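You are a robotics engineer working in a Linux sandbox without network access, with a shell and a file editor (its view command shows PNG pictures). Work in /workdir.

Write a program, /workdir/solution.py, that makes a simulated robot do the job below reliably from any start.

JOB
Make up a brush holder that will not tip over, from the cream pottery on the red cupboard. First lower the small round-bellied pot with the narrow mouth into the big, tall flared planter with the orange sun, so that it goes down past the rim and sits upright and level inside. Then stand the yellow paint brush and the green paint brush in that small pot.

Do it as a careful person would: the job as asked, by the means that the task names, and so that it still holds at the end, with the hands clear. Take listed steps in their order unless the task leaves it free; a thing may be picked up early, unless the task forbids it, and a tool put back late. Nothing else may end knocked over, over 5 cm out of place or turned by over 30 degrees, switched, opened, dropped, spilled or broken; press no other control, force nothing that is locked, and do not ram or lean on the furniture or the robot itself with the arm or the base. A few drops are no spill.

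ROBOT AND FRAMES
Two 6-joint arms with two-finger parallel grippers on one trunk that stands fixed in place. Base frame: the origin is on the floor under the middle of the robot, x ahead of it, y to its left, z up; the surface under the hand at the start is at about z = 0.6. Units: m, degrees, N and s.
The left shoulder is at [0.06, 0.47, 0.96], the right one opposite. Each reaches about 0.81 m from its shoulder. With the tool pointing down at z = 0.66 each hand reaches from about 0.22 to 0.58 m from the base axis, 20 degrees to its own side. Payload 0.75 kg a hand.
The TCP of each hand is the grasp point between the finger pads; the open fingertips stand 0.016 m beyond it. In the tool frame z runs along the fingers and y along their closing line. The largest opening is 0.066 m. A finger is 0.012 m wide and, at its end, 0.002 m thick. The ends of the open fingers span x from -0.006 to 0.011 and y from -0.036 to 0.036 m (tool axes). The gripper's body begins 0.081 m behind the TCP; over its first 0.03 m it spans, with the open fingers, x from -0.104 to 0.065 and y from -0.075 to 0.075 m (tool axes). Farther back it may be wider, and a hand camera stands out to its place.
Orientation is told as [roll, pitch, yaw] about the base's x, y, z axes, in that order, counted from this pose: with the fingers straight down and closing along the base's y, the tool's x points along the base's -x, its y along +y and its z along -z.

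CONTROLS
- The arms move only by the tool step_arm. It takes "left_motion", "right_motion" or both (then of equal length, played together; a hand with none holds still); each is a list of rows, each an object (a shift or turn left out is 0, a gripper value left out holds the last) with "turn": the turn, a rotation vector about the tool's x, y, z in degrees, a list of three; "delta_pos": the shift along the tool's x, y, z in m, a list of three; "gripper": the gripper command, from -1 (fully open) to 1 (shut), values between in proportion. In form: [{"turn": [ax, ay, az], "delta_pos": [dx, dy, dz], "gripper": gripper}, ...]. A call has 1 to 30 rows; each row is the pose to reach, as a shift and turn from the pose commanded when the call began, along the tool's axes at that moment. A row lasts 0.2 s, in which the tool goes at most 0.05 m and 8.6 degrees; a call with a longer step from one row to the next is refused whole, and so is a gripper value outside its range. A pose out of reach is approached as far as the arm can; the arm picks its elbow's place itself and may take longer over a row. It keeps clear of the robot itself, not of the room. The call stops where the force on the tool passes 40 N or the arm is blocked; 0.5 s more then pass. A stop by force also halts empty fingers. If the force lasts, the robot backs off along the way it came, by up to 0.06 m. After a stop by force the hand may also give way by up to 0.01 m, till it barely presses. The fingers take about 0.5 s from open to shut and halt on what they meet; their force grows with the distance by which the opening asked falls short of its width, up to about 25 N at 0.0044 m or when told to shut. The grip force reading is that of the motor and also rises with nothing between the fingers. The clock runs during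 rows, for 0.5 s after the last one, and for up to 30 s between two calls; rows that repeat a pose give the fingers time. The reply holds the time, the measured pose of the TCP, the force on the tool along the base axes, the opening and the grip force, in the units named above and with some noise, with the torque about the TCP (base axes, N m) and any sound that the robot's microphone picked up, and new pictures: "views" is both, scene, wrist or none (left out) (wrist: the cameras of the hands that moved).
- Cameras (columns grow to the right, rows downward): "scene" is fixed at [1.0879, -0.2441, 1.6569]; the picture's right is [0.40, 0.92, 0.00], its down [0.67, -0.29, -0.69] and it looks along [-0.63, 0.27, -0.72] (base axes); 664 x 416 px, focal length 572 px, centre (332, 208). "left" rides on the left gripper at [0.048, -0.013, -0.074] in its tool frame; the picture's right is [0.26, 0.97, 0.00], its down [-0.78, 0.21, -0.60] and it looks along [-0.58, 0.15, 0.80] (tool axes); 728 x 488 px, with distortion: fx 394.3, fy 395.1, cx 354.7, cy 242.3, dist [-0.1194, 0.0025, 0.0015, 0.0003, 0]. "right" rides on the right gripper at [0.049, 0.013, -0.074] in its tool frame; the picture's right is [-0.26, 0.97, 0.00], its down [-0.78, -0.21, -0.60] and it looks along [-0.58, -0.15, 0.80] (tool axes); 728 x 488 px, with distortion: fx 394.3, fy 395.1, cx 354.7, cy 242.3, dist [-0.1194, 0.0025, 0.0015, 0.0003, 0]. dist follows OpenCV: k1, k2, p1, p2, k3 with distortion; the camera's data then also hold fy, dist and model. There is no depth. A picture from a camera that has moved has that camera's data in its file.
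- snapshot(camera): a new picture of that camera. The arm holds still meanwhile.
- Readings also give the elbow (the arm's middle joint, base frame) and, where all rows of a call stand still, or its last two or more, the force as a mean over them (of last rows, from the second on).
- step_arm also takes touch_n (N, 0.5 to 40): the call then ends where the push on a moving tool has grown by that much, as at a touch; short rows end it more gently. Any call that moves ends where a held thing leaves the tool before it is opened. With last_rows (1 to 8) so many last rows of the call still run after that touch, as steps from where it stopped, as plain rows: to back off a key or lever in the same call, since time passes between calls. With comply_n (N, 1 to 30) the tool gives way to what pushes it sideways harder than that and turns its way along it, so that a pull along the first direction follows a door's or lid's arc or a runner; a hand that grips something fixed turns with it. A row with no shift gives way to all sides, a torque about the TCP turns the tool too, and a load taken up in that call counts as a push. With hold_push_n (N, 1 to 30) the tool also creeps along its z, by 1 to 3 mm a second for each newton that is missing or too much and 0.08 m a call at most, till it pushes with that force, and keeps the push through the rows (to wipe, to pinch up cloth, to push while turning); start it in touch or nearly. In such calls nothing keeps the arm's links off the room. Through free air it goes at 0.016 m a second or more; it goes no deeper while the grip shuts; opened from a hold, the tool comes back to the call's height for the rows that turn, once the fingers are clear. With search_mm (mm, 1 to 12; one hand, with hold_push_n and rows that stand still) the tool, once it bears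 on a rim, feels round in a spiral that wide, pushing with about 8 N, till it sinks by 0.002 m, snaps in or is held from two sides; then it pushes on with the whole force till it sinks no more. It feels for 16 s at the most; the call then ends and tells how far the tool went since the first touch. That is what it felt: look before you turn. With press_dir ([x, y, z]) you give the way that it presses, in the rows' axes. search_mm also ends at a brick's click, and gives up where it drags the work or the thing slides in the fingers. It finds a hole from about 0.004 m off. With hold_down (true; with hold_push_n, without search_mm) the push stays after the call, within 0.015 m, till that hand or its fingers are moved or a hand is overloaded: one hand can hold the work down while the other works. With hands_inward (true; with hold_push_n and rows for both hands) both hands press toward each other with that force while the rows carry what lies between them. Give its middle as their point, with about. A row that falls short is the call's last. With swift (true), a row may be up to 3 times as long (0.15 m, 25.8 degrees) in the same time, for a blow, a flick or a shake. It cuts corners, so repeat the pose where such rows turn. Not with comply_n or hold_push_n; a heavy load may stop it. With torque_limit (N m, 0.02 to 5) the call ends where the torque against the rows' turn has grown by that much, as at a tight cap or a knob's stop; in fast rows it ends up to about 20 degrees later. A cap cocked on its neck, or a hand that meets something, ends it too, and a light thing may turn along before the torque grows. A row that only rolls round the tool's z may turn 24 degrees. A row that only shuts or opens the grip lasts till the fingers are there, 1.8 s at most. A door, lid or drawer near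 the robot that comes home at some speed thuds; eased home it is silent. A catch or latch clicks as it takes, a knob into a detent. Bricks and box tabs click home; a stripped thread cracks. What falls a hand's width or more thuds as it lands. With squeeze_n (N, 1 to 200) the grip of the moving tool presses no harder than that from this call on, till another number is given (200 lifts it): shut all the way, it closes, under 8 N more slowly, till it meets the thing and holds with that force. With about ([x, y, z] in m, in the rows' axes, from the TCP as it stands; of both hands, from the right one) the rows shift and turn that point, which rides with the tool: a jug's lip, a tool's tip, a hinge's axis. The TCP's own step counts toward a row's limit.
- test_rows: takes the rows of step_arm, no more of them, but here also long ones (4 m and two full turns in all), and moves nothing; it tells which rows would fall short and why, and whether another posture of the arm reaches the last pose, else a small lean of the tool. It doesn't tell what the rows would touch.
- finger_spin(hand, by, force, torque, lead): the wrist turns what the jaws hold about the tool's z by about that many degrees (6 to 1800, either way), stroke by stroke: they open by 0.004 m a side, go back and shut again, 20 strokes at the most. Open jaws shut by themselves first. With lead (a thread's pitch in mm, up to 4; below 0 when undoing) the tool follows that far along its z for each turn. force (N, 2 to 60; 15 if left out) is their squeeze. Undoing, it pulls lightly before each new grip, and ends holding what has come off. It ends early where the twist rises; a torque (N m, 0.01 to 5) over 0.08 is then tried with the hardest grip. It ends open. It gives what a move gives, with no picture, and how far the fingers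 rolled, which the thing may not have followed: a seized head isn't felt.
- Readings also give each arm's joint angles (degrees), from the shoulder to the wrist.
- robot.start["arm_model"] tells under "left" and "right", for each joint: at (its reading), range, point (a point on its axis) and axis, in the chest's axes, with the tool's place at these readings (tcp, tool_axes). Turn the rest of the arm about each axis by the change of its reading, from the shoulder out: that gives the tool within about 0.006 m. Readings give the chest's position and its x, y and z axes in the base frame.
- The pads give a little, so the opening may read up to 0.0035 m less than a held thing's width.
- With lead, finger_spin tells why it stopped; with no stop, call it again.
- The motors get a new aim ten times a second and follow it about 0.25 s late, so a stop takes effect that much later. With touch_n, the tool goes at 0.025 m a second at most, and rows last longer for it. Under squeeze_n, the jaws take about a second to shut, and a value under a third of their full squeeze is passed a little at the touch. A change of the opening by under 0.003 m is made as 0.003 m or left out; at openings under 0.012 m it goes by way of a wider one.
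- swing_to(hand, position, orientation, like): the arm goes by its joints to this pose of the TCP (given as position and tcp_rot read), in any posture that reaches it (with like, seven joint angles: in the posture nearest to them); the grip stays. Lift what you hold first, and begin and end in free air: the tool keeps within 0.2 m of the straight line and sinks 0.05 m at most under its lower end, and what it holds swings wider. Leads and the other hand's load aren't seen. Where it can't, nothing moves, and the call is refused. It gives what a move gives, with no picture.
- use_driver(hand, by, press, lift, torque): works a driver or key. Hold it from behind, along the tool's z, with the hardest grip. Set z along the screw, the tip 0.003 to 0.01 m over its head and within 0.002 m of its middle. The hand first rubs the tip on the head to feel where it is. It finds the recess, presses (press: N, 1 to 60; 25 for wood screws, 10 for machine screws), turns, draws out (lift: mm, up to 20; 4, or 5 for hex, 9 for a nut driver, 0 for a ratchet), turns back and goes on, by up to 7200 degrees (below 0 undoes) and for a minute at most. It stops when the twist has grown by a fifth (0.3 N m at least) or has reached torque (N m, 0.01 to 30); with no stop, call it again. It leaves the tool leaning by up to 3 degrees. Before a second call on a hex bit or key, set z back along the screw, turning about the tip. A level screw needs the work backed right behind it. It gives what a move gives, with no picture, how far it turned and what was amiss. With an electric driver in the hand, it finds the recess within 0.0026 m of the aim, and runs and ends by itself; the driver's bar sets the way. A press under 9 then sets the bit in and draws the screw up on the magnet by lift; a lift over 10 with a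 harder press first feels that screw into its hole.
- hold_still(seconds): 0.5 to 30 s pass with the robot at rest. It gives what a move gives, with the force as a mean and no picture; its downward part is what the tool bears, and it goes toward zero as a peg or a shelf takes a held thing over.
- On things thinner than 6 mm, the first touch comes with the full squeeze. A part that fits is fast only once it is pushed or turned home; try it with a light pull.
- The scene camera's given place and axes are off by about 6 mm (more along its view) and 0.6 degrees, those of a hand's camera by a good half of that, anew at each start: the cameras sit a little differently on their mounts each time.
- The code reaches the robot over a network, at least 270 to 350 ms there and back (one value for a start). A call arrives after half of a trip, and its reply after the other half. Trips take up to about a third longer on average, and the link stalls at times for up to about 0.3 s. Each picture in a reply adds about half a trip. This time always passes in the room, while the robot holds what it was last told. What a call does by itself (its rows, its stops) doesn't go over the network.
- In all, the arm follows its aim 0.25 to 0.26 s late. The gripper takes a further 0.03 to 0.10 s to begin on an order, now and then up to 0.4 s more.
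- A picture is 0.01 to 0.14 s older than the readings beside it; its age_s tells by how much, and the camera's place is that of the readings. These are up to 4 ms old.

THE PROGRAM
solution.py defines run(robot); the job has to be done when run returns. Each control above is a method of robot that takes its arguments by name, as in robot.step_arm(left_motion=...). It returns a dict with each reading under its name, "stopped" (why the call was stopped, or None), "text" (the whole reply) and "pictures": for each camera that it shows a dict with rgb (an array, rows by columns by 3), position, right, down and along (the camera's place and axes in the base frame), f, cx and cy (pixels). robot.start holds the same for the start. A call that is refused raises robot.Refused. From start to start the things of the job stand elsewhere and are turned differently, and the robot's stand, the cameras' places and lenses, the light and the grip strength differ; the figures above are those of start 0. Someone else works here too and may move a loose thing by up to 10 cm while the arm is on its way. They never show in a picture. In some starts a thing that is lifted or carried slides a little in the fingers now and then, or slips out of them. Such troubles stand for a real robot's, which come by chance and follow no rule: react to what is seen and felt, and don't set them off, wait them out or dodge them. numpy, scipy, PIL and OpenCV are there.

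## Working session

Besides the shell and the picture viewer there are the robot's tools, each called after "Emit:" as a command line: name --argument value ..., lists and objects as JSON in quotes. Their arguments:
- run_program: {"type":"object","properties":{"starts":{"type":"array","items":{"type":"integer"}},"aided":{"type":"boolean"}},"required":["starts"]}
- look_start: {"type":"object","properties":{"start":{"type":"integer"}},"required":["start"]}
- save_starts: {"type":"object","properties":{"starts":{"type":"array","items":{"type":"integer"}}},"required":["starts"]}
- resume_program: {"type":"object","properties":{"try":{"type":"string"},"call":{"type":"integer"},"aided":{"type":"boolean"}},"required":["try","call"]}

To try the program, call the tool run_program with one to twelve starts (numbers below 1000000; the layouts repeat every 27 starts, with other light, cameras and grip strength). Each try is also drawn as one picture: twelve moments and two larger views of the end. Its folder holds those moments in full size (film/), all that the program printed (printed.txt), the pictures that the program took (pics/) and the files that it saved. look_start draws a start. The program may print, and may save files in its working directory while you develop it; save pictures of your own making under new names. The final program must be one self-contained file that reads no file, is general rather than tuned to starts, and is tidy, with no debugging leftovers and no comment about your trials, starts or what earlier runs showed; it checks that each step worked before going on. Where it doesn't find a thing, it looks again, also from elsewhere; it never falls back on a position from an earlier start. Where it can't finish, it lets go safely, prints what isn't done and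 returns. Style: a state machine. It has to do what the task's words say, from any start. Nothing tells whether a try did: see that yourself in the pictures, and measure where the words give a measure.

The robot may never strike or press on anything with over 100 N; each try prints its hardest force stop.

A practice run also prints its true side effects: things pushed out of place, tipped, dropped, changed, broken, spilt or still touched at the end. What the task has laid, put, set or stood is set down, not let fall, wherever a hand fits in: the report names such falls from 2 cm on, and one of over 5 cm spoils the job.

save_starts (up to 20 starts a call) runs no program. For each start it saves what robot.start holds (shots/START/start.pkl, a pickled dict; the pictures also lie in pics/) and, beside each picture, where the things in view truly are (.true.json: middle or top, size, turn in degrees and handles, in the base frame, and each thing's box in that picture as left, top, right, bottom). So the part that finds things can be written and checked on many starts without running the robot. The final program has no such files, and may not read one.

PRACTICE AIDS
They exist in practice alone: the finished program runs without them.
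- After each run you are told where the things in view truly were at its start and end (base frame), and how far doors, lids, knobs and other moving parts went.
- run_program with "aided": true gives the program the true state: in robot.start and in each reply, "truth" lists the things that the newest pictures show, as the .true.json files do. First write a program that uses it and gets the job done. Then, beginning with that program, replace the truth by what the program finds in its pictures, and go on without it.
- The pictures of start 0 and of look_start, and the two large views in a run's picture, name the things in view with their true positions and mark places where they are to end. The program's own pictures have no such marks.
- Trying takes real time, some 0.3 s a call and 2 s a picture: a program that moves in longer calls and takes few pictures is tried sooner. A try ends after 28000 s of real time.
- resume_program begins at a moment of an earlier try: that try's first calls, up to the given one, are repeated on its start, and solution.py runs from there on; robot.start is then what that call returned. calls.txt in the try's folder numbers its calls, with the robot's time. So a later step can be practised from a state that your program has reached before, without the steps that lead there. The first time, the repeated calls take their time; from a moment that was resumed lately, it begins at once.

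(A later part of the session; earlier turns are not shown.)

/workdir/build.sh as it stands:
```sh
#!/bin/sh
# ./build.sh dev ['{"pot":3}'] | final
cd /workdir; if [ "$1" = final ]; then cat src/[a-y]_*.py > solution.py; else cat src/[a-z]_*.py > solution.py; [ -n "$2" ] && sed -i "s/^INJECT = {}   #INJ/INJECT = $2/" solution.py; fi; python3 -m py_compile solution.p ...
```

```bash
cd /workdir && cat src/c_things.py; cat tr.sh; ls runs | tail -40
```

```text
# ---------------------------------------------------------------- the things and how they look

TOP = 0.6                          # height of the cupboard's top
TOP_DEPTH = 0.40
SHELF_Z = (0.995, 1.021)           # the shelf begins above the top's back edge
WALL_GAP = 0.145                   # from the back edge to the wall
BEAM_FRONT, BEAM_Z, BEAM_SIDE = 0.183, (0.775, 0.833), 0.595
WALL, FLOOR = 0.005, 0.007         # thickness of the pottery
POT_MIDDLE = 0.041                 # height of the pot's middle, however it lies
REST_TILTS = (0, 70 * DEG, 100 * DEG)

# A feature is a set of points on a thing, each with the direction in which the picture is searched.
# `bend` tells how they move with the thing's shape terms. `respond` scores positions shifted by so
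# many pixels, and `rough` does the same in a blurred picture, in units of the blur.
Feature = namedtuple("Feature", "points bend normal respond rough")


class Thing:
    """Something with a pose in the base frame or, while it is held, in a hand's frame."""

    def __init__(self, name):
        self.name = name
        self.pose = None
        self.hand = None               # the hand that holds it
        self.inside = None             # the vessel that it stands in or leans on

    @property
    def known(self):
        return self.pose is not None

    @property
    def on_top(self):
        return self.hand is None and self.inside is None


class Vessel(Thing):
    """Hand-made pottery: a body of revolution with a few harmonics of unknown phase on it."""

    LEVELS = np.array([0, .05, .12, .22, .35, .5, .65, .8, .92, .98, 1])
    AROUND = np.arange(48) * 2 * np.pi / 48

    def __init__(self, name, height, radii, foot_waves, lip_waves, rim_waves):
        super().__init__(name)
        self.height, self.radii = height / 1000, np.array(radii) / 1000
        self.zs, self.radius, self.mouth = self.LEVELS * self.height, self.radii.max(), self.radii[-1] - WALL
        t = np.r_[self.LEVELS, 1][:, None, None]
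        radii, out = np.r_[self.radii, self.mouth][:, None, None], heading(self.AROUND)
        self.rings = radii * out + t * self.height * UP
        swell = ((1 - t) * self.harmonics(foot_waves) + t * self.harmonics(lip_waves)) / 100
        self.bends = (radii * out)[..., None] * swell[:, :, None] \
            + UP[:, None] * (t * t * self.harmonics(rim_waves) / 1000)[:, :, None]
        self.gaps = self.gap_table()

    def harmonics(self, waves):
        columns = []
        for k, (a, b) in enumerate(np.reshape(waves, (4, 2)), 1):
            c, s = np.cos(k * self.AROUND), np.sin(k * self.AROUND)
            columns += [a * c + b * s, a * s - b * c]
        return np.stack(columns, -1)

    def gap_table(self):
        """Distance to the wall by radius (columns) and height (rows), in millimetre steps."""
        z = np.arange(0.002, self.height - 0.001, 0.001)
        wall = np.c_[np.interp(z, self.zs, self.radii) - WALL / 2, z]
        floor = np.c_[np.arange(0, self.radii[0], 0.001), np.full(len(np.arange(0, self.radii[0], 0.001)), FLOOR / 2)]
        free = np.ones((300, 200), "u1")
        for r, h in np.vstack([wall, floor]):
            free[int(round(1000 * h)) + 80, int(round(1000 * r))] = 0
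        return cv2.distanceTransform(free, cv2.DIST_L2, cv2.DIST_MASK_PRECISE) / 1000 - 0.0035

    def gap(self, local):
        """Distance of points in the vessel's frame from its wall."""
        r, z = 1000 * np.hypot(local[..., 0], local[..., 1]), 1000 * local[..., 2] + 80
        return self.gaps[np.clip(z + 0.5, 0, 299).astype(int), np.minimum(r + 0.5, 199).astype(int)]

    def spheres(self):
        ring = heading(np.arange(12) * np.pi / 6)
        levels = np.arange(0.012, self.height, 0.02)
        centres = [(np.interp(z, self.zs, self.radii) - 0.011) * ring + z * UP for z in levels]
        return np.vstack(centres), np.full(12 * len(levels), 0.012)

    def hides(self, local, eye, margin):
        """Whether the wall lies between the eye and points, all in the vessel's frame."""
        rise = eye[2] - local[:, 2:]
        t = (self.zs - local[:, 2:]) / np.where(np.abs(rise) < 1e-6, 1e-6, rise)
        r = length(local[:, None, :2] + t[..., None] * (eye[:2] - local[:, None, :2]))
        inside = (local[:, 2] < self.height) & (length(local[:, :2]) < np.interp(local[:, 2], self.zs, self.radii))
        crosses = (t > 0) & (t < 1) & (r < self.radii + margin)
        through_mouth = crosses[:, -1] & (r[:, -1] < self.mouth - margin) & (local[:, 2] > 0)
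        return np.where(inside, ~through_mouth, crosses.any(1))

    def facing(self, seen):
        """The cosine of the angle at which a camera looks into the mouth, given poses in its frame."""
        return -(unit(seen.p + self.height * seen.axis) * seen.axis).sum(-1)

    def outline(self, view, seen, waves, spacing=5):
        """Points along the silhouette, their shape terms and outward directions in the picture."""
        mesh, bends = self.rings[:-1].reshape(-1, 3), self.bends[:-1].reshape(-1, 3, 8)
        points = seen.apply(mesh + bends @ waves)
        flat = points[:, :2] / np.maximum(points[:, 2:], 0.01)
        a = cv2.convexHull(flat.astype("f4"), returnPoints=False)[:, 0]
        b = np.roll(a, -1)
        sides = length(flat[b] - flat[a]) * view.f[0]
        run = np.r_[0, np.cumsum(sides)]
        count = int(np.clip(run[-1] / spacing, 24, 140))
        t = (np.arange(count) + 0.5) / count * run[-1]
        i = np.searchsorted(run, t) - 1
        f = ((t - run[i]) / sides[i])[:, None]
        local = mesh[a[i]] * (1 - f) + mesh[b[i]] * f
        bend = bends[a[i]] * (1 - f[..., None]) + bends[b[i]] * f[..., None]
        return local, bend, ring_normals(view.pixels(seen.apply(local + bend @ waves)))

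    def features(self, view, seen, waves):
        def silhouette(at, _):
            behind = at("red", 3.5) * at("red", 5) if self.hand is None else 1 - at("dark", 3.5)
            return (at("light", -1) - at("light", 1)) * at("cream", -2.5) * behind / 40

        def lip(at, _):
            bright, dim = at("light", 1.2), at("light", -1.2)
            return 5 * (bright - dim) / (bright + 10) * (1 - at("dark", -3)) * (1 - at("red", -3)) * (1 - at("red", 2))

        found = [Feature(*self.outline(view, seen, waves), silhouette, lambda at, _: at("cream", -1.5) * at("red", 1.5))]
        if self.name == "pot" and self.facing(seen) > 0.2:
            ring, bend = self.rings[-1], self.bends[-1]
            found.append(Feature(ring, bend, ring_normals(view.pixels(seen.apply(ring + bend @ waves))), lip, rough_lip))
        return found[self.inside is not None:]

    def probes(self, view, seen, waves):
        """Points that must show the vessel's colour, a little inside its silhouette."""
        local, bend, _ = self.outline(view, seen, waves, spacing=12)
        inset = 0.003 + 2 * seen.p[2] / view.f[0]
        local = local + bend @ waves
        return local + inset * unit(UP * self.height / 2 - local)

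    def colour(self, view, u):
        return np.maximum(view.at("cream", u), view.at("blue", u) if self.name == "cup" else 0)


def rough_lip(at, _):
    """The mouth is darker and warmer in colour than the rim around it."""
    bright, dim = at("light", 1.2), at("light", -1.2)
    contrast = 2 * (bright - dim) / (bright + 10) + 4 * (at("paint", -1.2) - at("paint", 1.2))
    return np.clip(contrast, -1, 1.5) * at("cream", -1.5)


def ring_normals(u):
    """Outward directions along closed curves in the picture."""
    normal = unit(np.roll(u, -1, -2) - np.roll(u, 1, -2))[..., ::-1] * [1, -1]
    return normal * np.sign(((u - u.mean(-2, keepdims=True)) * normal).sum((-2, -1), keepdims=True))


class Brush(Thing):
    """A paint brush; its z axis runs from the handle's end to the bristles."""

    LENGTH, HANDLE, FERRULE, RADIUS = 0.18, 0.129, 0.155, 0.004
    STATIONS = np.linspace(0.008, 0.122, 16)
    height = LENGTH

    def thickness(self, s):
        return np.interp(s, [0, 0.10, self.HANDLE], [0.0023, 0.0042, 0.0038])

    def spheres(self):
        return np.linspace(0.003, self.LENGTH - 0.003, 16)[:, None] * UP, np.full(16, self.RADIUS)

    def gap(self, local):
        along = local[..., 2] - np.clip(local[..., 2], 0, self.LENGTH)
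        return np.sqrt(local[..., 0] ** 2 + local[..., 1] ** 2 + along ** 2) - self.RADIUS

    def features(self, view, seen, waves):
        tint = "paint" if self.on_top else self.name

        def across(at, scale):
            half = self.thickness(self.STATIONS)[:, None] * scale
            core = np.mean([at(tint, k * half) for k in np.linspace(-1, 1, 7)], 0)
            return 3 * (core - np.maximum(at(tint, -1.3 * half - 2), at(tint, 1.3 * half + 2)))

        def ends(at, scale):
            beyond = np.maximum(at("dark", 2 + 0.002 * scale), at("dark", 2 + 0.005 * scale))
            fall = at(tint, -1.5) - at(tint, 1.5)
            return 3 * fall * ramp(at(tint, -1.5) - 1.5 * at(tint, 3 + 0.004 * scale), 0, 0.1) * (1 - beyond)

        def rough_handle(at, scale):
            aside = 2 + 0.006 * scale
            return 2 * (at(self.name, 0) - (at(self.name, -aside) + at(self.name, aside)) / 2) / np.minimum(0.003 * scale, 1)

        def rough_ends(at, _):
            return 6 * (at(self.name, -1.5) - at(self.name, 1.5))

        def tangents(points):
            return unit(view.pixels(seen.apply(points + 0.001 * UP)) - view.pixels(seen.apply(points)))

        line, tips = self.STATIONS[:, None] * UP, np.array([0, self.HANDLE])[:, None] * UP
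        return [Feature(line, None, tangents(line)[:, ::-1] * [1, -1], across, rough_handle),
                Feature(tips, None, tangents(tips) * [[-1], [1]], ends, rough_ends)]

    def probes(self, view, seen, waves):
        return np.r_[self.STATIONS, np.linspace(0.138, 0.162, 5)][:, None] * UP

    def colour(self, view, u):
        return ramp(view.at("paint", u), 0.2, 0.35)


class Fingers(Thing):
    """A hand's own fingers, whose edges tell how its camera sits on the mount."""

    CORNERS = np.array([[13.7, 15.6, -14], [7.6, 0.4, 18], [-2.1, 0, 16.8], [-12.9, 2.9, -14]]) / 1000
    SIDES = (np.linspace(0.35, 0.95, 10), np.linspace(0.25, 0.75, 5), np.linspace(0.08, 0.95, 12))

    def __init__(self, hand):
        super().__init__(hand + " fingers")
        self.hand, self.pose = hand, Pose(np.zeros(3), np.eye(3))

    def corners(self, view, side):
        return (self.CORNERS + [0, view.readings[self.hand].width / 2, 0]) * [1, side, 1]

    def blot_out(self, view, seen):
        """Marks the fingers in their own camera's picture, where they may mirror the red top."""
        for side in (-1, 1):
            u = view.pixels(seen.apply(self.corners(view, side)))
            u[[0, 3]] += 8 * (u[[0, 3]] - u[[1, 2]])
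            for name in ("red", "ground"):
                cv2.fillPoly(view.maps[name], [np.round(u).astype("i4")], 0)

    def features(self, view, seen, waves):
        def edge(at, _):
            return np.minimum((at("shade", 1.5) - at("shade", -1.5)) / 3, 1.5) * (at("shade", -2) < 8)

        def rough(at, _):
            return np.clip(at("shade", 1.5) - at("shade", -1.5), -2, 3) / 3

        points, normals = [], []
        for side in (-1, 1):
            corners = self.corners(view, side)
            for a, b, t in zip(corners, corners[1:], self.SIDES):
                points.append(a + t[:, None] * (b - a))
                along = unit(view.pixels(seen.apply(points[-1] + 0.01 * (b - a))) - view.pixels(seen.apply(points[-1])))
                normals.append(along[:, ::-1] * [-side, side])
        return [Feature(np.vstack(points), None, np.vstack(normals), edge, rough)]


def make_things():
    things = [
        Vessel("pot", 79.6, [30.1, 33.7, 38.3, 42.6, 45.9, 47.3, 47.2, 45.1, 41.9, 39.8, 39.0],
               [-2.8, -2.2, 1.6, 0.5, -0.6, 1.9, -0.9, 0.3], [-2.2, -0.2, -0.3, 2.8, 2.2, 0.8, -0.2, 0.1],
               [-0.6, -0.2, -0.6, 0.5, -1.4, 1.4, 0.2, -0.2]),
        Vessel("planter", 109.6, [50.0, 50.9, 53.0, 54.9, 57.5, 60.4, 63.3, 66.2, 68.5, 69.6, 71.1],
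               [1.2, 0.2, 0.0, -0.4, 0.5, 0.2, 0.1, 0.1], [-0.7, 0.6, 3.0, 0.0, -0.9, -2.6, -0.8, 0.3],
               [1.4, -0.5, 1.8, -0.2, -3.0, -2.0, 0.4, -0.2]),
        Vessel("bowl", 67.9, [33.6, 37.1, 41.6, 46.6, 52.5, 57.9, 61.4, 63.6, 64.9, 65.0, 65.1],
               [-2.8, 3.0, -2.3, 0.9, -0.4, 1.4, 1.5, 0.3], [-3.2, -0.6, 2.1, 2.9, 2.1, 0.2, -0.6, 0.1],
               [0.1, 0.3, -0.7, 0.2, -1.5, -1.3, 0.4, 0.0]),
        Vessel("cup", 65.7, [31.9, 32.1, 32.7, 33.9, 35.3, 37.1, 38.8, 40.6, 41.9, 43.2, 43.4],
               [-3.9, -0.1, 2.1, -1.0, -0.9, 0.0, 0.1, -0.3], [-5.4, 0.6, 2.3, -3.3, 1.4, 1.1, -2.1, -0.6],
               [-1.2, 0.2, -1.6, -0.5, -1.6, 0.2, 1.2, 0.3]),
        Brush("yellow"), Brush("green")]
    return {thing.name: thing for thing in things}
#!/bin/sh
# tr.sh RUN  -> compact state list ; tr.sh RUN from to -> lines
f=$(ls -d /workdir/runs/$1)/trace.txt
if [ -z "$2" ]; then grep -n -E '^[a-zA-Z]|^  plan' $f | sed -E 's/^([0-9]+):([a-z_]{3})[a-z_]* +[a-z]* t=.*/\1\2/; s/^[0-9]+:  plan (.)[a-z]* (...)[a-z]*/[\1 \2/; s/ None$/]/; s/cost/c/; s/spin/r/' | tr '\n' ' '; echo; else sed -n "$2,$3p" $f | sed -E 's/ +/ /g; s/\[ /[/g; s/legs1 //' | cut -c1-${4:-170}; fi
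010_start11
010_start12
010_start2
010_start3
010_start4
010_start5
010_start6
010_start7
011_start13
011_start15
011_start16
011_start17
011_start18
011_start19
011_start20
011_start21
011_start22
011_start23
011_start24
011_start25
012_start27
012_start28
012_start29
012_start30
012_start31
012_start32
013_start27
013_start28
013_start30
013_start32
014_start27
014_start32
014_start33
014_start34
015_start28
015_start29
015_start30
015_start31
015_start35
015_start36
```

```bash
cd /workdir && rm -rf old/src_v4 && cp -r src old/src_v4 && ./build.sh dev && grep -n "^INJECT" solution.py
```

```text
2416 solution.py
2358:INJECT = {}   #INJ
```

Emit:
run_program --starts '[34,40,41,42,43,44,45,46,47,48,49,50]'

```text
start 34: the program ran to its end; ended at 294 s after 122 calls; force stops 0; side effects: none; picture: runs/016_start34/film.png
truly, at the start (base frame, m): sun pinch pot middle [0.378, -0.057, 0.641], turned -98.0 degrees; sun planter top [0.505, 0.166, 0.607], turned -55.0 degrees; paint brush middle [0.261, -0.123, 0.604], turned -94.0 degrees; sun cup top [0.378, -0.057, 0.607], turned -98.0 degrees; paint brush middle [0.513, -0.164, 0.604], turned -109.0 degrees; envelope pack middle [0.628, 0.122, 1.024], turned -90.0 degrees; card pack middle [0.662, -0.294, 1.059], turned -90.0 degrees; card holder middle [0.661, -0.294, 1.072], turned -90.0 degrees; candle holder middle [0.665, -0.175, 1.039], turned -90.0 degrees; saucer middle [0.665, -0.06, 1.03], turned -98.0 degrees; candle middle [0.665, -0.175, 1.135], turned -90.0 degrees; cream bud vase middle [0.665, -0.06, 1.078], turned -98.0 degrees; voucher stand middle [0.711, 0.127, 1.105], turned -90.0 degrees; sun planter middle [0.505, 0.166, 0.657], turned -55.0 degrees; striped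 mug middle [0.66, 0.29, 1.051], turned -90.0 degrees; sun bowl middle [0.379, -0.206, 0.636], turned -110.0 degrees
truly, at the end (base frame, m): sun pinch pot middle [0.507, 0.163, 0.648], turned -25.0 degrees; sun planter top [0.505, 0.165, 0.607], turned -54.0 degrees; paint brush middle [0.495, 0.19, 0.69], turned 108.0 degrees; sun cup top [0.507, 0.163, 0.614], turned -25.0 degrees; paint brush middle [0.491, 0.137, 0.692], turned -141.0 degrees; terracotta cup middle [0.625, -0.408, 1.054], turned -98.0 degrees; card pack middle [0.662, -0.294, 1.059], turned -90.0 degrees; striped mug middle [0.66, 0.29, 1.051], turned -90.0 degrees; card holder middle [0.661, -0.294, 1.072], turned -90.0 degrees; key bunch middle [0.295, 0.236, 0.61], turned -70.0 degrees; glazed vase middle [0.66, 0.45, 1.086], turned 43.0 degrees; rota sheet middle [0.283, 0.237, 0.601], its own corners [[0.249, 0.365, 0.601], [0.152, 0.238, 0.6], [0.318, 0.11, 0.605], [0.415, 0.237, 0.6]], 100% lying open; envelope pack middle [0.628, 0.122, 1.024], turned -90.0 degrees; candle middle [0.665, -0.175, 1.135], turned -90.0 degrees; candle holder middle [0.665, -0.175, 1.039], turned -90.0 degrees; pink bud vase middle [0.69, -0.483, 1.096], turned -98.0 degrees
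Done: the pot sits in the planter and both brushes stand in it

start 40: the program ran to its end; ended at 205 s after 105 calls; force stops 8, the hardest at 47 N; side effects: none; picture: runs/016_start40/film.png
truly, at the start (base frame, m): sun pinch pot middle [0.413, 0.121, 0.641], turned -53.0 degrees; sun planter top [0.309, 0.332, 0.607], turned -132.0 degrees; paint brush middle [0.278, -0.012, 0.604], turned -40.0 degrees; sun cup top [0.413, 0.121, 0.607], turned -53.0 degrees; paint brush middle [0.515, 0.227, 0.604], turned 150.0 degrees; envelope pack middle [0.464, 0.424, 1.024], turned -45.0 degrees; striped mug middle [0.368, 0.565, 1.051], turned -45.0 degrees; voucher stand middle [0.519, 0.487, 1.105], turned -45.0 degrees; saucer middle [0.618, 0.322, 1.03], turned -53.0 degrees; cream bud vase middle [0.618, 0.322, 1.078], turned -53.0 degrees; sun planter middle [0.309, 0.332, 0.657], turned -132.0 degrees; candle holder middle [0.7, 0.24, 1.039], turned -45.0 degrees; sun bowl middle [0.52, 0.017, 0.636], turned -65.0 degrees; key bunch middle [0.148, 0.269, 0.61], turned -25.0 degrees; rota sheet middle [0.139, 0.262, 0.601], its own corners [[0.024, 0.328, 0.601], [0.045, 0.169, 0.6], [0.253, 0.197, 0.605], [0.232, 0.355, 0.6]], 100% lying open
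truly, at the end (base frame, m): sun pinch pot middle [0.309, 0.332, 0.648], turned 74.0 degrees; sun planter top [0.309, 0.332, 0.607], turned -132.0 degrees; paint brush middle [0.278, -0.012, 0.604], turned -40.0 degrees; paint brush middle [0.515, 0.227, 0.604], turned 150.0 degrees; sun planter middle [0.309, 0.332, 0.656], turned -132.0 degrees; envelope pack middle [0.464, 0.424, 1.024], turned -45.0 degrees; striped mug middle [0.368, 0.565, 1.051], turned -45.0 degrees; key bunch middle [0.148, 0.269, 0.61], turned -25.0 degrees; rota sheet middle [0.139, 0.262, 0.601], its own corners [[0.024, 0.328, 0.601], [0.045, 0.169, 0.6], [0.253, 0.197, 0.605], [0.232, 0.355, 0.6]], 100% lying open; voucher stand middle [0.519, 0.487, 1.105], turned -45.0 degrees; saucer middle [0.618, 0.322, 1.03], turned -53.0 degrees; cream bud vase middle [0.618, 0.322, 1.078], turned -53.0 degrees
truly, parts that move: red cupboard right door turns from 0 (shut) to 110 (open) degrees: 0 at the start, 0 to 0 on the way, 0 at the end
 now the measured one
Setback: the left arm stopped in row 8 (left hand): the arm was blocked; the commanded pose is now the measured one
Setback: the left arm stopped in row 11 (left hand): the arm was blocked; the commanded pose is now the measured one
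Setback: the left arm stopped in row 3 (left hand): the arm was blocked; the commanded pose is now the measured one
Setback: the left arm stopped in row 5 (left hand): the arm was blocked; the commanded pose is now the measured one
Setback: the left arm stopped in row 6 (left hand): the force on the tool passed its limit at 45 N (the readings are from after the stop); the commanded pose is now the measured one
Setback: the left arm stopped in row 3 (left hand): the force on the tool passed its limit at 40 N (the readings are from after the stop); the commanded pose is now the measured one
Setback: the left arm stopped in row 3 (left hand): the force on the tool passed its limit at 45 N (the readings are from after the stop); the commanded pose is now the measured one
Setback: the left arm stopped in row 4 (left hand): the force on the tool passed its limit at 45 N (the readings are from after the stop); the commanded pose is now the measured one
Setback: the left arm stopped in row 4 (left hand): the force on the tool passed its limit at 44 N (the readings are from after the stop); the commanded pose is now the measured one
Setback: the left arm stopped in row 4 (left hand): the force on the tool passed its limit at 46 N (the readings are from after the stop); the commanded pose is now the measured one
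Setback: the left arm stopped in row 7 (left hand): the force on the tool passed its limit at 47 N (the readings are from after the stop); the commanded pose is now the measured one
Setback: the left arm stopped in row 17 (left hand): the arm was blocked (forearm on something outside); the commanded pose is now the measured one
Setback: the left arm stopped in row 7 (left hand): the arm was blocked; the commanded pose is now the measured one
Setback: the left arm stopped in row 4 (left hand): the arm was blocked; the commanded pose is now the measured one
Setback: the left arm stopped in row 4 (left hand): the arm was blocked (forearm on something outside); the commanded pose is now the measured one
Setback: the left arm stopped in row 3 (left hand): the arm was blocked; the commanded pose is now the measured one
Not done: the yellow brush does not stand in the pot; the green brush does not stand in the pot

start 41: the program ran to its end; ended at 308 s after 117 calls; force stops 0; side effects: none; picture: runs/016_start41/film.png
truly, at the start (base frame, m): sun pinch pot middle [0.491, 0.131, 0.641], turned 129.0 degrees; sun planter top [0.384, 0.213, 0.607], turned 44.0 degrees; paint brush middle [0.355, -0.045, 0.604], turned -76.0 degrees; paint brush middle [0.483, 0.287, 0.604], turned 120.0 degrees; envelope pack middle [0.499, 0.389, 1.024], turned -45.0 degrees; saucer middle [0.654, 0.287, 1.03], turned -53.0 degrees; sun planter middle [0.384, 0.213, 0.657], turned 44.0 degrees; cream bud vase middle [0.654, 0.287, 1.078], turned -53.0 degrees; sun bowl middle [0.555, -0.019, 0.636], turned -65.0 degrees; key bunch middle [0.183, 0.234, 0.61], turned -25.0 degrees; rota sheet middle [0.174, 0.227, 0.601], its own corners [[0.059, 0.292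, 0.601], [0.08, 0.134, 0.6], [0.288, 0.161, 0.605], [0.267, 0.32, 0.6]], 100% lying open; doodled cup middle [0.623, -0.169, 0.635], turned -53.0 degrees
truly, at the end (base frame, m): sun pinch pot middle [0.396, 0.174, 0.648], turned 159.0 degrees; sun planter top [0.393, 0.177, 0.607], turned 37.0 degrees; paint brush middle [0.367, 0.168, 0.69], turned -172.0 degrees; sun cup top [0.396, 0.174, 0.614], turned 159.0 degrees; paint brush middle [0.426, 0.179, 0.693], turned -14.0 degrees; envelope pack middle [0.499, 0.389, 1.024], turned -45.0 degrees; voucher stand middle [0.554, 0.451, 1.105], turned -45.0 degrees; cream bud vase middle [0.654, 0.287, 1.078], turned -53.0 degrees; saucer middle [0.654, 0.287, 1.03], turned -53.0 degrees
truly, parts that move: red cupboard right door turns from 0 (shut) to 110 (open) degrees: 0 at the start, 0 to 0 on the way, 0 at the end
Done: the pot sits in the planter and both brushes stand in it

start 42: the program ran to its end; ended at 357 s after 131 calls; force stops 0; side effects: none; picture: runs/016_start42/film.png
truly, at the start (base frame, m): sun pinch pot middle [0.378, -0.057, 0.641], turned -98.0 degrees; sun planter top [0.454, 0.137, 0.607], turned -5.0 degrees; paint brush middle [0.222, 0.021, 0.604], turned 120.0 degrees; sun cup top [0.378, -0.057, 0.607], turned -98.0 degrees; paint brush middle [0.525, -0.134, 0.604], turned -60.0 degrees; envelope pack middle [0.628, 0.122, 1.024], turned -90.0 degrees; candle holder middle [0.665, -0.175, 1.039], turned -90.0 degrees; sun planter middle [0.454, 0.137, 0.657], turned -5.0 degrees; saucer middle [0.665, -0.06, 1.03], turned -98.0 degrees; card pack middle [0.662, -0.294, 1.059], turned -90.0 degrees; cream bud vase middle [0.665, -0.06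, 1.078], turned -98.0 degrees; card holder middle [0.661, -0.294, 1.072], turned -90.0 degrees; candle middle [0.665, -0.175, 1.135], turned -90.0 degrees; striped mug middle [0.66, 0.29, 1.051], turned -90.0 degrees; terracotta cup middle [0.625, -0.408, 1.054], turned -98.0 degrees; voucher stand middle [0.711, 0.127, 1.105], turned -90.0 degrees
truly, at the end (base frame, m): sun pinch pot middle [0.455, 0.136, 0.648], turned -83.0 degrees; sun planter top [0.454, 0.137, 0.607], turned -5.0 degrees; paint brush middle [0.426, 0.139, 0.689], turned 178.0 degrees; sun cup top [0.455, 0.136, 0.614], turned -83.0 degrees; paint brush middle [0.477, 0.115, 0.693], turned -20.0 degrees; terracotta cup middle [0.625, -0.408, 1.054], turned -98.0 degrees; striped mug middle [0.66, 0.29, 1.051], turned -90.0 degrees; glazed vase middle [0.66, 0.45, 1.086], turned 43.0 degrees; card pack middle [0.662, -0.294, 1.059], turned -90.0 degrees; card holder middle [0.661, -0.294, 1.072], turned -90.0 degrees; envelope pack middle [0.628, 0.122, 1.024], turned -90.0 degrees; candle middle [0.665, -0.175, 1.135], turned -90.0 degrees; candle holder middle [0.665, -0.175, 1.039], turned -90.0 degrees
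truly, parts that move: red cupboard right door turns from 0 (shut) to 110 (open) degrees: 0 at the start, 0 to 0 on the way, 0 at the end
What is needed for the pot was not found
Done: the pot sits in the planter and both brushes stand in it

start 43: the program ran to its end; ended at 179 s after 77 calls; force stops 0; side effects: none; picture: runs/016_start43/film.png
truly, at the start (base frame, m): sun pinch pot middle [0.438, 0.066, 0.641], turned 43.0 degrees; sun planter top [0.365, 0.205, 0.607], turned -53.0 degrees; paint brush middle [0.286, 0.002, 0.604], turned 118.0 degrees; sun cup top [0.438, 0.066, 0.607], turned 43.0 degrees; paint brush middle [0.577, 0.164, 0.604], turned 129.0 degrees; envelope pack middle [0.499, 0.389, 1.024], turned -45.0 degrees; voucher stand middle [0.554, 0.451, 1.105], turned -45.0 degrees; saucer middle [0.654, 0.287, 1.03], turned -53.0 degrees; striped mug middle [0.403, 0.53, 1.051], turned -45.0 degrees; cream bud vase middle [0.654, 0.287, 1.078], turned -53.0 degrees; sun planter middle [0.365, 0.205, 0.657], turned -53.0 degrees; candle holder middle [0.736, 0.205, 1.039], turned -45.0 degrees; candle middle [0.736, 0.205, 1.135], turned -45.0 degrees; key bunch middle [0.183, 0.234, 0.61], turned -25.0 degrees; rota sheet middle [0.174, 0.227, 0.601], its own corners [[0.06, 0.292, 0.601], [0.08, 0.134, 0.6], [0.289, 0.161, 0.605], [0.267, 0.32, 0.6]], 100% lying open; glazed vase middle [0.29, 0.643, 1.086], turned 88.0 degrees
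truly, at the end (base frame, m): sun pinch pot middle [0.367, 0.205, 0.648], turned 82.0 degrees; sun planter top [0.365, 0.205, 0.607], turned -53.0 degrees; paint brush middle [0.343, 0.222, 0.689], turned 137.0 degrees; sun cup top [0.367, 0.205, 0.614], turned 82.0 degrees; paint brush middle [0.399, 0.21, 0.702], turned 7.0 degrees; striped mug middle [0.403, 0.53, 1.051], turned -45.0 degrees; envelope pack middle [0.499, 0.389, 1.024], turned -45.0 degrees; glazed vase middle [0.29, 0.643, 1.086], turned 88.0 degrees; voucher stand middle [0.554, 0.451, 1.105], turned -45.0 degrees; cream bud vase middle [0.654, 0.287, 1.078], turned -53.0 degrees; saucer middle [0.654, 0.287, 1.03], turned -53.0 degrees
truly, parts that move: red cupboard right door turns from 0 (shut) to 110 (open) degrees: 0 at the start, 0 to 0 on the way, 0 at the end
Done: the pot sits in the planter and both brushes stand in it

start 44: the program ran to its end; ended at 215 s after 94 calls; force stops 0; side effects: none; picture: runs/016_start44/film.png
truly, at the start (base frame, m): sun pinch pot middle [0.413, 0.121, 0.641], turned -53.0 degrees; sun planter top [0.359, 0.305, 0.607], turned -124.0 degrees; paint brush middle [0.277, 0.042, 0.604], turned 125.0 degrees; sun cup top [0.413, 0.121, 0.607], turned -53.0 degrees; paint brush middle [0.547, 0.209, 0.604], turned -21.0 degrees; envelope pack middle [0.464, 0.424, 1.024], turned -45.0 degrees; voucher stand middle [0.519, 0.487, 1.105], turned -45.0 degrees; saucer middle [0.618, 0.322, 1.03], turned -53.0 degrees; cream bud vase middle [0.618, 0.322, 1.078], turned -53.0 degrees; striped mug middle [0.368, 0.565, 1.051], turned -45.0 degrees; sun planter middle [0.359, 0.305, 0.657], turned -124.0 degrees;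 candle holder middle [0.7, 0.24, 1.039], turned -45.0 degrees; candle middle [0.7, 0.24, 1.135], turned -45.0 degrees; sun bowl middle [0.52, 0.017, 0.636], turned -65.0 degrees; glazed vase middle [0.255, 0.679, 1.086], turned 88.0 degrees; key bunch middle [0.148, 0.269, 0.61], turned -25.0 degrees
truly, at the end (base frame, m): sun pinch pot middle [0.361, 0.305, 0.648], turned 27.0 degrees; sun planter top [0.359, 0.305, 0.607], turned -124.0 degrees; paint brush middle [0.393, 0.3, 0.702], turned 3.0 degrees; sun cup top [0.361, 0.305, 0.614], turned 27.0 degrees; paint brush middle [0.343, 0.329, 0.69], turned 117.0 degrees; envelope pack middle [0.464, 0.424, 1.024], turned -45.0 degrees; striped mug middle [0.368, 0.565, 1.051], turned -45.0 degrees; voucher stand middle [0.519, 0.487, 1.105], turned -45.0 degrees; glazed vase middle [0.255, 0.679, 1.086], turned 88.0 degrees; cream bud vase middle [0.618, 0.322, 1.078], turned -53.0 degrees; saucer middle [0.618, 0.322, 1.03], turned -53.0 degrees; sun planter middle [0.359, 0.305, 0.656], turned -124.0 degrees
truly, parts that move: red cupboard right door turns from 0 (shut) to 110 (open) degrees: 0 at the start, 0 to 0 on the way, 0 at the end
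Done: the pot sits in the planter and both brushes stand in it

start 45: the program ran to its end; ended at 288 s after 118 calls; force stops 0; side effects: none; picture: runs/016_start45/film.png
truly, at the start (base frame, m): sun pinch pot middle [0.454, 0.159, 0.641], turned -43.0 degrees; sun planter top [0.33, 0.241, 0.607], turned -53.0 degrees; paint brush middle [0.398, -0.037, 0.604], turned -58.0 degrees; paint brush middle [0.528, 0.23, 0.604], turned -37.0 degrees; envelope pack middle [0.464, 0.424, 1.024], turned -45.0 degrees; saucer middle [0.618, 0.322, 1.03], turned -53.0 degrees; voucher stand middle [0.519, 0.487, 1.105], turned -45.0 degrees; cream bud vase middle [0.618, 0.322, 1.078], turned -53.0 degrees; sun planter middle [0.33, 0.241, 0.657], turned -53.0 degrees; candle holder middle [0.7, 0.241, 1.039], turned -45.0 degrees; sun bowl middle [0.52, 0.017, 0.636], turned -65.0 degrees; candle middle [0.7, 0.241, 1.135], turned -45.0 degrees; doodled cup middle [0.587, -0.134, 0.635], turned -53.0 degrees; key bunch middle [0.147, 0.269, 0.61], turned -25.0 degrees; rota sheet middle [0.139, 0.262, 0.601], its own corners [[0.024, 0.328, 0.601], [0.045, 0.169, 0.6], [0.253, 0.197, 0.605], [0.232, 0.355, 0.6]], 100% lying open; card pack middle [0.782, 0.155, 1.059], turned -45.0 degrees
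truly, at the end (base frame, m): sun pinch pot middle [0.333, 0.238, 0.648], turned 4.0 degrees; paint brush middle [0.361, 0.242, 0.691], turned 9.0 degrees; sun cup top [0.333, 0.238, 0.614], turned 4.0 degrees; paint brush middle [0.363, 0.232, 0.692], turned 10.0 degrees; envelope pack middle [0.464, 0.424, 1.024], turned -45.0 degrees; striped mug middle [0.368, 0.566, 1.051], turned -45.0 degrees; voucher stand middle [0.519, 0.487, 1.105], turned -45.0 degrees; cream bud vase middle [0.618, 0.322, 1.078], turned -53.0 degrees; saucer middle [0.618, 0.322, 1.03], turned -53.0 degrees
truly, parts that move: red cupboard right door turns from 0 (shut) to 110 (open) degrees: 0 at the start, 0 to 0 on the way, 0 at the end
Done: the pot sits in the planter and both brushes stand in it

start 46: the program ran to its end; ended at 219 s after 96 calls; force stops 0; side effects: none; picture: runs/016_start46/film.png
truly, at the start (base frame, m): sun pinch pot middle [0.449, 0.085, 0.641], turned -53.0 degrees; sun planter top [0.365, 0.205, 0.607], turned -53.0 degrees; paint brush middle [0.373, -0.068, 0.604], turned 103.0 degrees; paint brush middle [0.491, 0.262, 0.604], turned -46.0 degrees; envelope pack middle [0.499, 0.389, 1.024], turned -45.0 degrees; striped mug middle [0.403, 0.53, 1.051], turned -45.0 degrees; voucher stand middle [0.554, 0.451, 1.105], turned -45.0 degrees; saucer middle [0.654, 0.287, 1.03], turned -53.0 degrees; cream bud vase middle [0.654, 0.287, 1.078], turned -53.0 degrees; sun planter middle [0.365, 0.205, 0.657], turned -53.0 degrees; glazed vase middle [0.29, 0.643, 1.086], turned 88.0 degrees; candle holder middle [0.736, 0.205, 1.039], turned -45.0 degrees; sun bowl middle [0.555, -0.019, 0.636], turned -65.0 degrees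; candle middle [0.736, 0.205, 1.135], turned -45.0 degrees; key bunch middle [0.183, 0.234, 0.61], turned -25.0 degrees; rota sheet middle [0.174, 0.227, 0.601], its own corners [[0.06, 0.292, 0.601], [0.08, 0.134, 0.6], [0.289, 0.161, 0.605], [0.267, 0.32, 0.6]], 100% lying open
truly, at the end (base frame, m): sun pinch pot middle [0.367, 0.204, 0.648], turned -12.0 degrees; sun planter top [0.365, 0.205, 0.607], turned -53.0 degrees; paint brush middle [0.395, 0.196, 0.689], turned -14.0 degrees; sun cup top [0.367, 0.204, 0.614], turned -12.0 degrees; paint brush middle [0.392, 0.186, 0.692], turned -15.0 degrees; striped mug middle [0.403, 0.53, 1.051], turned -45.0 degrees; envelope pack middle [0.499, 0.389, 1.024], turned -45.0 degrees; glazed vase middle [0.29, 0.643, 1.086], turned 88.0 degrees; voucher stand middle [0.554, 0.451, 1.105], turned -45.0 degrees; glazed pinch pot middle [0.205, 0.728, 1.051], turned -126.0 degrees; cream bud vase middle [0.654, 0.287, 1.078], turned -53.0 degrees; saucer middle [0.654, 0.287, 1.03], turned -53.0 degrees
truly, parts that move: red cupboard right door turns from 0 (shut) to 110 (open) degrees: 0 at the start, 0 to 0 on the way, 0 at the end
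Done: the pot sits in the planter and both brushes stand in it

start 47: the program ran to its end; ended at 279 s after 116 calls; force stops 0; side effects: none; picture: runs/016_start47/film.png
truly, at the start (base frame, m): sun pinch pot middle [0.401, -0.208, 0.641], turned 88.0 degrees; sun planter top [0.523, 0.015, 0.607], turned -53.0 degrees; paint brush middle [0.237, -0.134, 0.604], turned -81.0 degrees; paint brush middle [0.56, -0.316, 0.604], turned 78.0 degrees; key bunch middle [0.345, 0.086, 0.61], turned -70.0 degrees; rota sheet middle [0.333, 0.087, 0.601], its own corners [[0.299, 0.215, 0.601], [0.202, 0.088, 0.6], [0.368, -0.04, 0.605], [0.465, 0.087, 0.6]], 100% lying open; sun planter middle [0.523, 0.015, 0.657], turned -53.0 degrees; terracotta cup middle [0.675, -0.558, 1.054], turned -98.0 degrees; sun bowl middle [0.429, -0.356, 0.636], turned -110.0 degrees; doodled cup middle [0.37, -0.51, 0.635], turned -98.0 degrees; card pack middle [0.712, -0.443, 1.059], turned -90.0 degrees; card holder middle [0.711, -0.443, 1.072], turned -90.0 degrees; candle holder middle [0.715, -0.325, 1.039], turned -90.0 degrees; candle middle [0.715, -0.325, 1.135], turned -90.0 degrees; envelope pack middle [0.678, -0.028, 1.024], turned -90.0 degrees; saucer middle [0.715, -0.209, 1.03], turned -98.0 degrees
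truly, at the end (base frame, m): sun pinch pot middle [0.506, 0.031, 0.648], turned 145.0 degrees; sun planter top [0.506, 0.032, 0.607], turned -48.0 degrees; paint brush middle [0.482, 0.05, 0.691], turned 153.0 degrees; sun cup top [0.506, 0.031, 0.614], turned 145.0 degrees; paint brush middle [0.478, 0.04, 0.69], turned 154.0 degrees
Done: the pot sits in the planter and both brushes stand in it

start 48: the program ran to its end; ended at 188 s after 80 calls; force stops 0; side effects: none; picture: runs/016_start48/film.png
truly, at the start (base frame, m): sun pinch pot middle [0.378, -0.307, 0.641], turned -98.0 degrees; sun planter top [0.484, -0.116, 0.607], turned 152.0 degrees; paint brush middle [0.241, -0.406, 0.604], turned 86.0 degrees; sun cup top [0.378, -0.307, 0.607], turned -98.0 degrees; paint brush middle [0.518, -0.371, 0.604], turned -78.0 degrees; sun bowl middle [0.379, -0.456, 0.636], turned -110.0 degrees; key bunch middle [0.295, -0.014, 0.61], turned -70.0 degrees; rota sheet middle [0.283, -0.013, 0.601], its own corners [[0.249, 0.115, 0.601], [0.152, -0.012, 0.6], [0.318, -0.14, 0.605], [0.415, -0.013, 0.6]], 100% lying open; sun planter middle [0.484, -0.116, 0.657], turned 152.0 degrees; envelope pack middle [0.628, -0.128, 1.024], turned -90.0 degrees; doodled cup middle [0.32, -0.61, 0.635], turned -98.0 degrees; striped mug middle [0.66, 0.04, 1.051], turned -90.0 degrees; candle holder middle [0.665, -0.425, 1.039], turned -90.0 degrees; saucer middle [0.665, -0.309, 1.03], turned -98.0 degrees; cream bud vase middle [0.665, -0.309, 1.078], turned -98.0 degrees; card pack middle [0.662, -0.543, 1.059], turned -90.0 degrees
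truly, at the end (base frame, m): sun pinch pot middle [0.486, -0.117, 0.648], turned 172.0 degrees; sun planter top [0.484, -0.116, 0.607], turned 152.0 degrees; paint brush middle [0.489, -0.146, 0.69], turned -81.0 degrees; sun cup top [0.486, -0.117, 0.614], turned 172.0 degrees; paint brush middle [0.472, -0.09, 0.692], turned 138.0 degrees; cream bud vase middle [0.665, -0.309, 1.078], turned -98.0 degrees; candle middle [0.665, -0.425, 1.135], turned -90.0 degrees; saucer middle [0.665, -0.309, 1.03], turned -98.0 degrees; candle holder middle [0.665, -0.425, 1.039], turned -90.0 degrees; envelope pack middle [0.628, -0.128, 1.024], turned -90.0 degrees; card pack middle [0.662, -0.543, 1.059], turned -90.0 degrees; card holder middle [0.661, -0.543, 1.072], turned -90.0 degrees
Done: the pot sits in the planter and both brushes stand in it

start 49: the program ran to its end; ended at 238 s after 101 calls; force stops 0; side effects: none; picture: runs/016_start49/film.png
truly, at the start (base frame, m): sun pinch pot middle [0.413, 0.121, 0.641], turned -53.0 degrees; sun planter top [0.33, 0.241, 0.607], turned -53.0 degrees; paint brush middle [0.403, -0.059, 0.604], turned -34.0 degrees; paint brush middle [0.569, 0.162, 0.604], turned 132.0 degrees; envelope pack middle [0.464, 0.424, 1.024], turned -45.0 degrees; voucher stand middle [0.519, 0.487, 1.105], turned -45.0 degrees; striped mug middle [0.368, 0.565, 1.051], turned -45.0 degrees; saucer middle [0.618, 0.322, 1.03], turned -53.0 degrees; cream bud vase middle [0.618, 0.322, 1.078], turned -53.0 degrees; sun planter middle [0.33, 0.241, 0.657], turned -53.0 degrees; candle holder middle [0.7, 0.24, 1.039], turned -45.0 degrees; sun bowl middle [0.52, 0.017, 0.636], turned -65.0 degrees;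 glazed vase middle [0.255, 0.679, 1.086], turned 88.0 degrees; candle middle [0.7, 0.24, 1.135], turned -45.0 degrees; key bunch middle [0.148, 0.269, 0.61], turned -25.0 degrees; rota sheet middle [0.139, 0.262, 0.601], its own corners [[0.024, 0.328, 0.601], [0.045, 0.169, 0.6], [0.253, 0.197, 0.605], [0.232, 0.355, 0.6]], 100% lying open
truly, at the end (base frame, m): sun pinch pot middle [0.333, 0.24, 0.648], turned 9.0 degrees; sun planter top [0.33, 0.241, 0.607], turned -53.0 degrees; paint brush middle [0.362, 0.24, 0.689], turned 1.0 degrees; sun cup top [0.333, 0.24, 0.614], turned 9.0 degrees; paint brush middle [0.363, 0.228, 0.7], turned -2.0 degrees; envelope pack middle [0.464, 0.424, 1.024], turned -45.0 degrees; striped mug middle [0.368, 0.565, 1.051], turned -45.0 degrees; voucher stand middle [0.519, 0.487, 1.105], turned -45.0 degrees; glazed vase middle [0.255, 0.679, 1.086], turned 88.0 degrees; cream bud vase middle [0.618, 0.322, 1.078], turned -53.0 degrees; saucer middle [0.618, 0.322, 1.03], turned -53.0 degrees; candle middle [0.7, 0.24, 1.135], turned -45.0 degrees; candle holder middle [0.7, 0.24, 1.039], turned -45.0 degrees
truly, parts that move: red cupboard right door turns from 0 (shut) to 110 (open) degrees: 0 at the start, 0 to 0 on the way, 0 at the end
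Done: the pot sits in the planter and both brushes stand in it

start 50: the program ran to its end; ended at 231 s after 95 calls; force stops 0; side effects: none; picture: runs/016_start50/film.png
truly, at the start (base frame, m): sun pinch pot middle [0.343, -0.205, 0.641], turned -3.0 degrees; paint brush middle [0.249, -0.282, 0.604], turned 73.0 degrees; paint brush middle [0.538, -0.324, 0.604], turned -101.0 degrees; doodled cup middle [0.32, -0.51, 0.635], turned -98.0 degrees; key bunch middle [0.295, 0.086, 0.61], turned -70.0 degrees; sun bowl middle [0.379, -0.356, 0.636], turned -110.0 degrees; rota sheet middle [0.283, 0.087, 0.601], its own corners [[0.249, 0.215, 0.601], [0.152, 0.088, 0.6], [0.318, -0.04, 0.605], [0.415, 0.087, 0.6]], 100% lying open; sun planter middle [0.502, -0.038, 0.657], turned -116.0 degrees; terracotta cup middle [0.625, -0.558, 1.054], turned -98.0 degrees; envelope pack middle [0.628, -0.028, 1.024], turned -90.0 degrees; card pack middle [0.662, -0.443, 1.059], turned -90.0 degrees; card holder middle [0.661, -0.443, 1.072], turned -90.0 degrees; candle holder middle [0.665, -0.325, 1.039], turned -90.0 degrees; candle middle [0.665, -0.325, 1.135], turned -90.0 degrees; saucer middle [0.665, -0.209, 1.03], turned -98.0 degrees
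truly, at the end (base frame, m): sun pinch pot middle [0.503, -0.039, 0.648], turned 103.0 degrees; paint brush middle [0.474, -0.034, 0.689], turned 170.0 degrees; paint brush middle [0.523, -0.062, 0.694], turned -73.0 degrees; candle middle [0.665, -0.325, 1.135], turned -90.0 degrees; candle holder middle [0.665, -0.325, 1.039], turned -90.0 degrees; card pack middle [0.662, -0.443, 1.059], turned -90.0 degrees; card holder middle [0.661, -0.443, 1.072], turned -90.0 degrees; glazed vase middle [0.66, 0.3, 1.086], turned 43.0 degrees; glazed pinch pot middle [0.66, 0.42, 1.051], turned -171.0 degrees; terracotta cup middle [0.625, -0.558, 1.054], turned -98.0 degrees; cream bud vase middle [0.665, -0.209, 1.078], turned -98.0 degrees; saucer middle [0.665, -0.209, 1.03], turned -98.0 degrees; glazed beaker middle [0.66, 0.53, 1.066], turned -143.0 degrees
Setback: the yellow is not between the fingers
Done: the pot sits in the planter and both brushes stand in it
```

```bash
cd /workdir; for s in 34 40 41 42 45 47 50; do echo "== $s"; ./tr.sh 016_start$s | cut -c1-900; done
```

```text
== 34
1sur 8dec 12dec [l pot g21 r230 c3.8] 14app 18gra 21lif 25car 30low 38rel 41ins 48dec 53dec [r yel s105 p-5 r-10 c3.4 [ 300. -115.  604.] 55app 60gra 65lif 69car 73low 77rel 81dec [l yel s140 p15 r0 c0.2] 83app 88gra 92lif 96car 101low 108rel 110ins 119dec [r gre s105 p5 r0 c4.6 [ 300. -140.  604.] 121app 126gra 130lif 134car 138low 144rel 148dec [l gre s140 p15 r0 c1.2] 150app 157gra 163lif 167car 172low 179rel 181ins 192dec 193fin 
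== 40
1sur 8dec 12dec [l pot g0 r0 c2.9] 14app 18gra 21lif 25car 30low 39rel 42ins 49dec [l yel s105 p-15 r0 c3.3 [355.   72.1 604. ] 51app 53:SETBACK the left arm stopped in row 5 (left hand): the force on the tool passed its limit at 40 N (the readings are from after the stop); the commanded pose is now the measured one 54rec 57dec 58ins 66dec [l yel s122 p-15 r0 c3.3 [355.   72.1 604. ] 68app 70:SETBACK the left arm stopped in row 8 (left hand): the arm was blocked; the commanded pose is now the measured one 71rec 74dec 75ins 82dec [l yel s105 p-15 r0 c3.3 [355.   72.1 604. ] 84app 86:SETBACK the left arm stopped in row 11 (left hand): the arm was blocked; the commanded pose is now the measured one 87rec 91dec 92ins 94:SETBACK the left arm stopped in row 3 (left hand): the arm was blocked; the commanded pose is now the measured one 95rec 98dec 99ins 101:SETBACK the left arm stopped in row 5
== 41
1sur 8dec 12dec [l pot g0 r0 c2.9] 14app 18dec [l pot g0 r0 c2.9] 20app 24gra 27lif 31car 36low 44rel 47ins 54dec 59dec [r yel s142 p35 r0 c2.5] 61app 65gra 69lif 73car 77low 86rel 88ins 98dec 102dec [l pla g0 r270 c3.6 [385.8 178.7 600. ] 104app 108gra 111sli 115ins 124dec [l gre s122 p5 r0 c4.4 [427.9 -45.  604. ] 126app 130gra 134lif 138car 139car 143low 147rel 151dec [l gre s140 p15 r0 c0.7] 153app 157gra 162lif 166car 171low 178rel 180ins 191dec 192fin 
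== 42
1sur 8dec 9sea 48dec 49sea 62dec 67dec [l pot g21 r240 c3.6] 69app 73dec 74sea 78dec 79exa 86dec 87sea 91dec 92exa 101dec [l pot g-7 r350 c3.0] 103app 109gra 112lif 116car 120low 127rel 130ins 137dec [l yel s140 p5 r19 c3.2] 139app 143gra 148lif 152car 157low 164rel 166ins 175dec [r gre s140 p15 r19 c3.3] 177app 183gra 188lif 192car 196low 204rel 206ins 217dec 218fin 
== 45
1sur 8dec 12dec [l pot g0 r0 c2.9] 14app 19gra 22lif 26car 31low 38rel 41ins 48dec 53dec [r yel s142 p35 r10 c4.2] 55app 59dec 64dec [l yel s30 p-15f r0 c6.3 [347.1  80.  604. ] 66app 70gra 74lif 78car 82low 86rel 90dec [l yel s140 p15 r-10 c1.4] 92app 96gra 101lif 105car 109low 116rel 118ins 127dec [l gre s122 p-15f r0 c4.5 [427.9 120.  604. ] 129app 134gra 138lif 142car 147low 151rel 155dec [l gre s140 p15 r0 c1.5] 157app 161gra 165lif 169car 173low 180rel 182ins 193dec 194fin 
== 47
1sur 8dec 12dec [l pla g0 r150 c5.5 [495.9  26.7 600. ] 14app 20gra 24sli 28ins 39dec [r pot g0 r140 c6.2 [325. -75. 600.] 41app 45gra 48lif 52car 57low 61rel 65dec [l pot g-21 r20 c3.7] 67app 74gra 77lif 81car 85low 92rel 95ins 102dec [r yel s141 p25 r-10 c1.1] 104app 110gra 115lif 119car 124low 132rel 134ins 144dec [r gre s140 p5 r-10 c1.6] 146app 150gra 155lif 159car 164low 171rel 173ins 186dec 187fin 
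== 50
1sur 8dec 12dec [r pot g-14 r0 c3.5] 14app 18gra 22lif 26car 31low 40rel 43ins 50dec [r yel s140 p15 r10 c0.8] 52app 57gra 61:SETBACK the yellow is not between the fingers 62rec 66dec 67ins 74dec [r yel s140 p15 r10 c1.3] 76app 81gra 87lif 91car 96low 105rel 107ins 116dec [r gre s141 p25 r0 c1.2] 118app 122gra 126lif 130car 134low 141rel 143ins 154dec 155fin 
```

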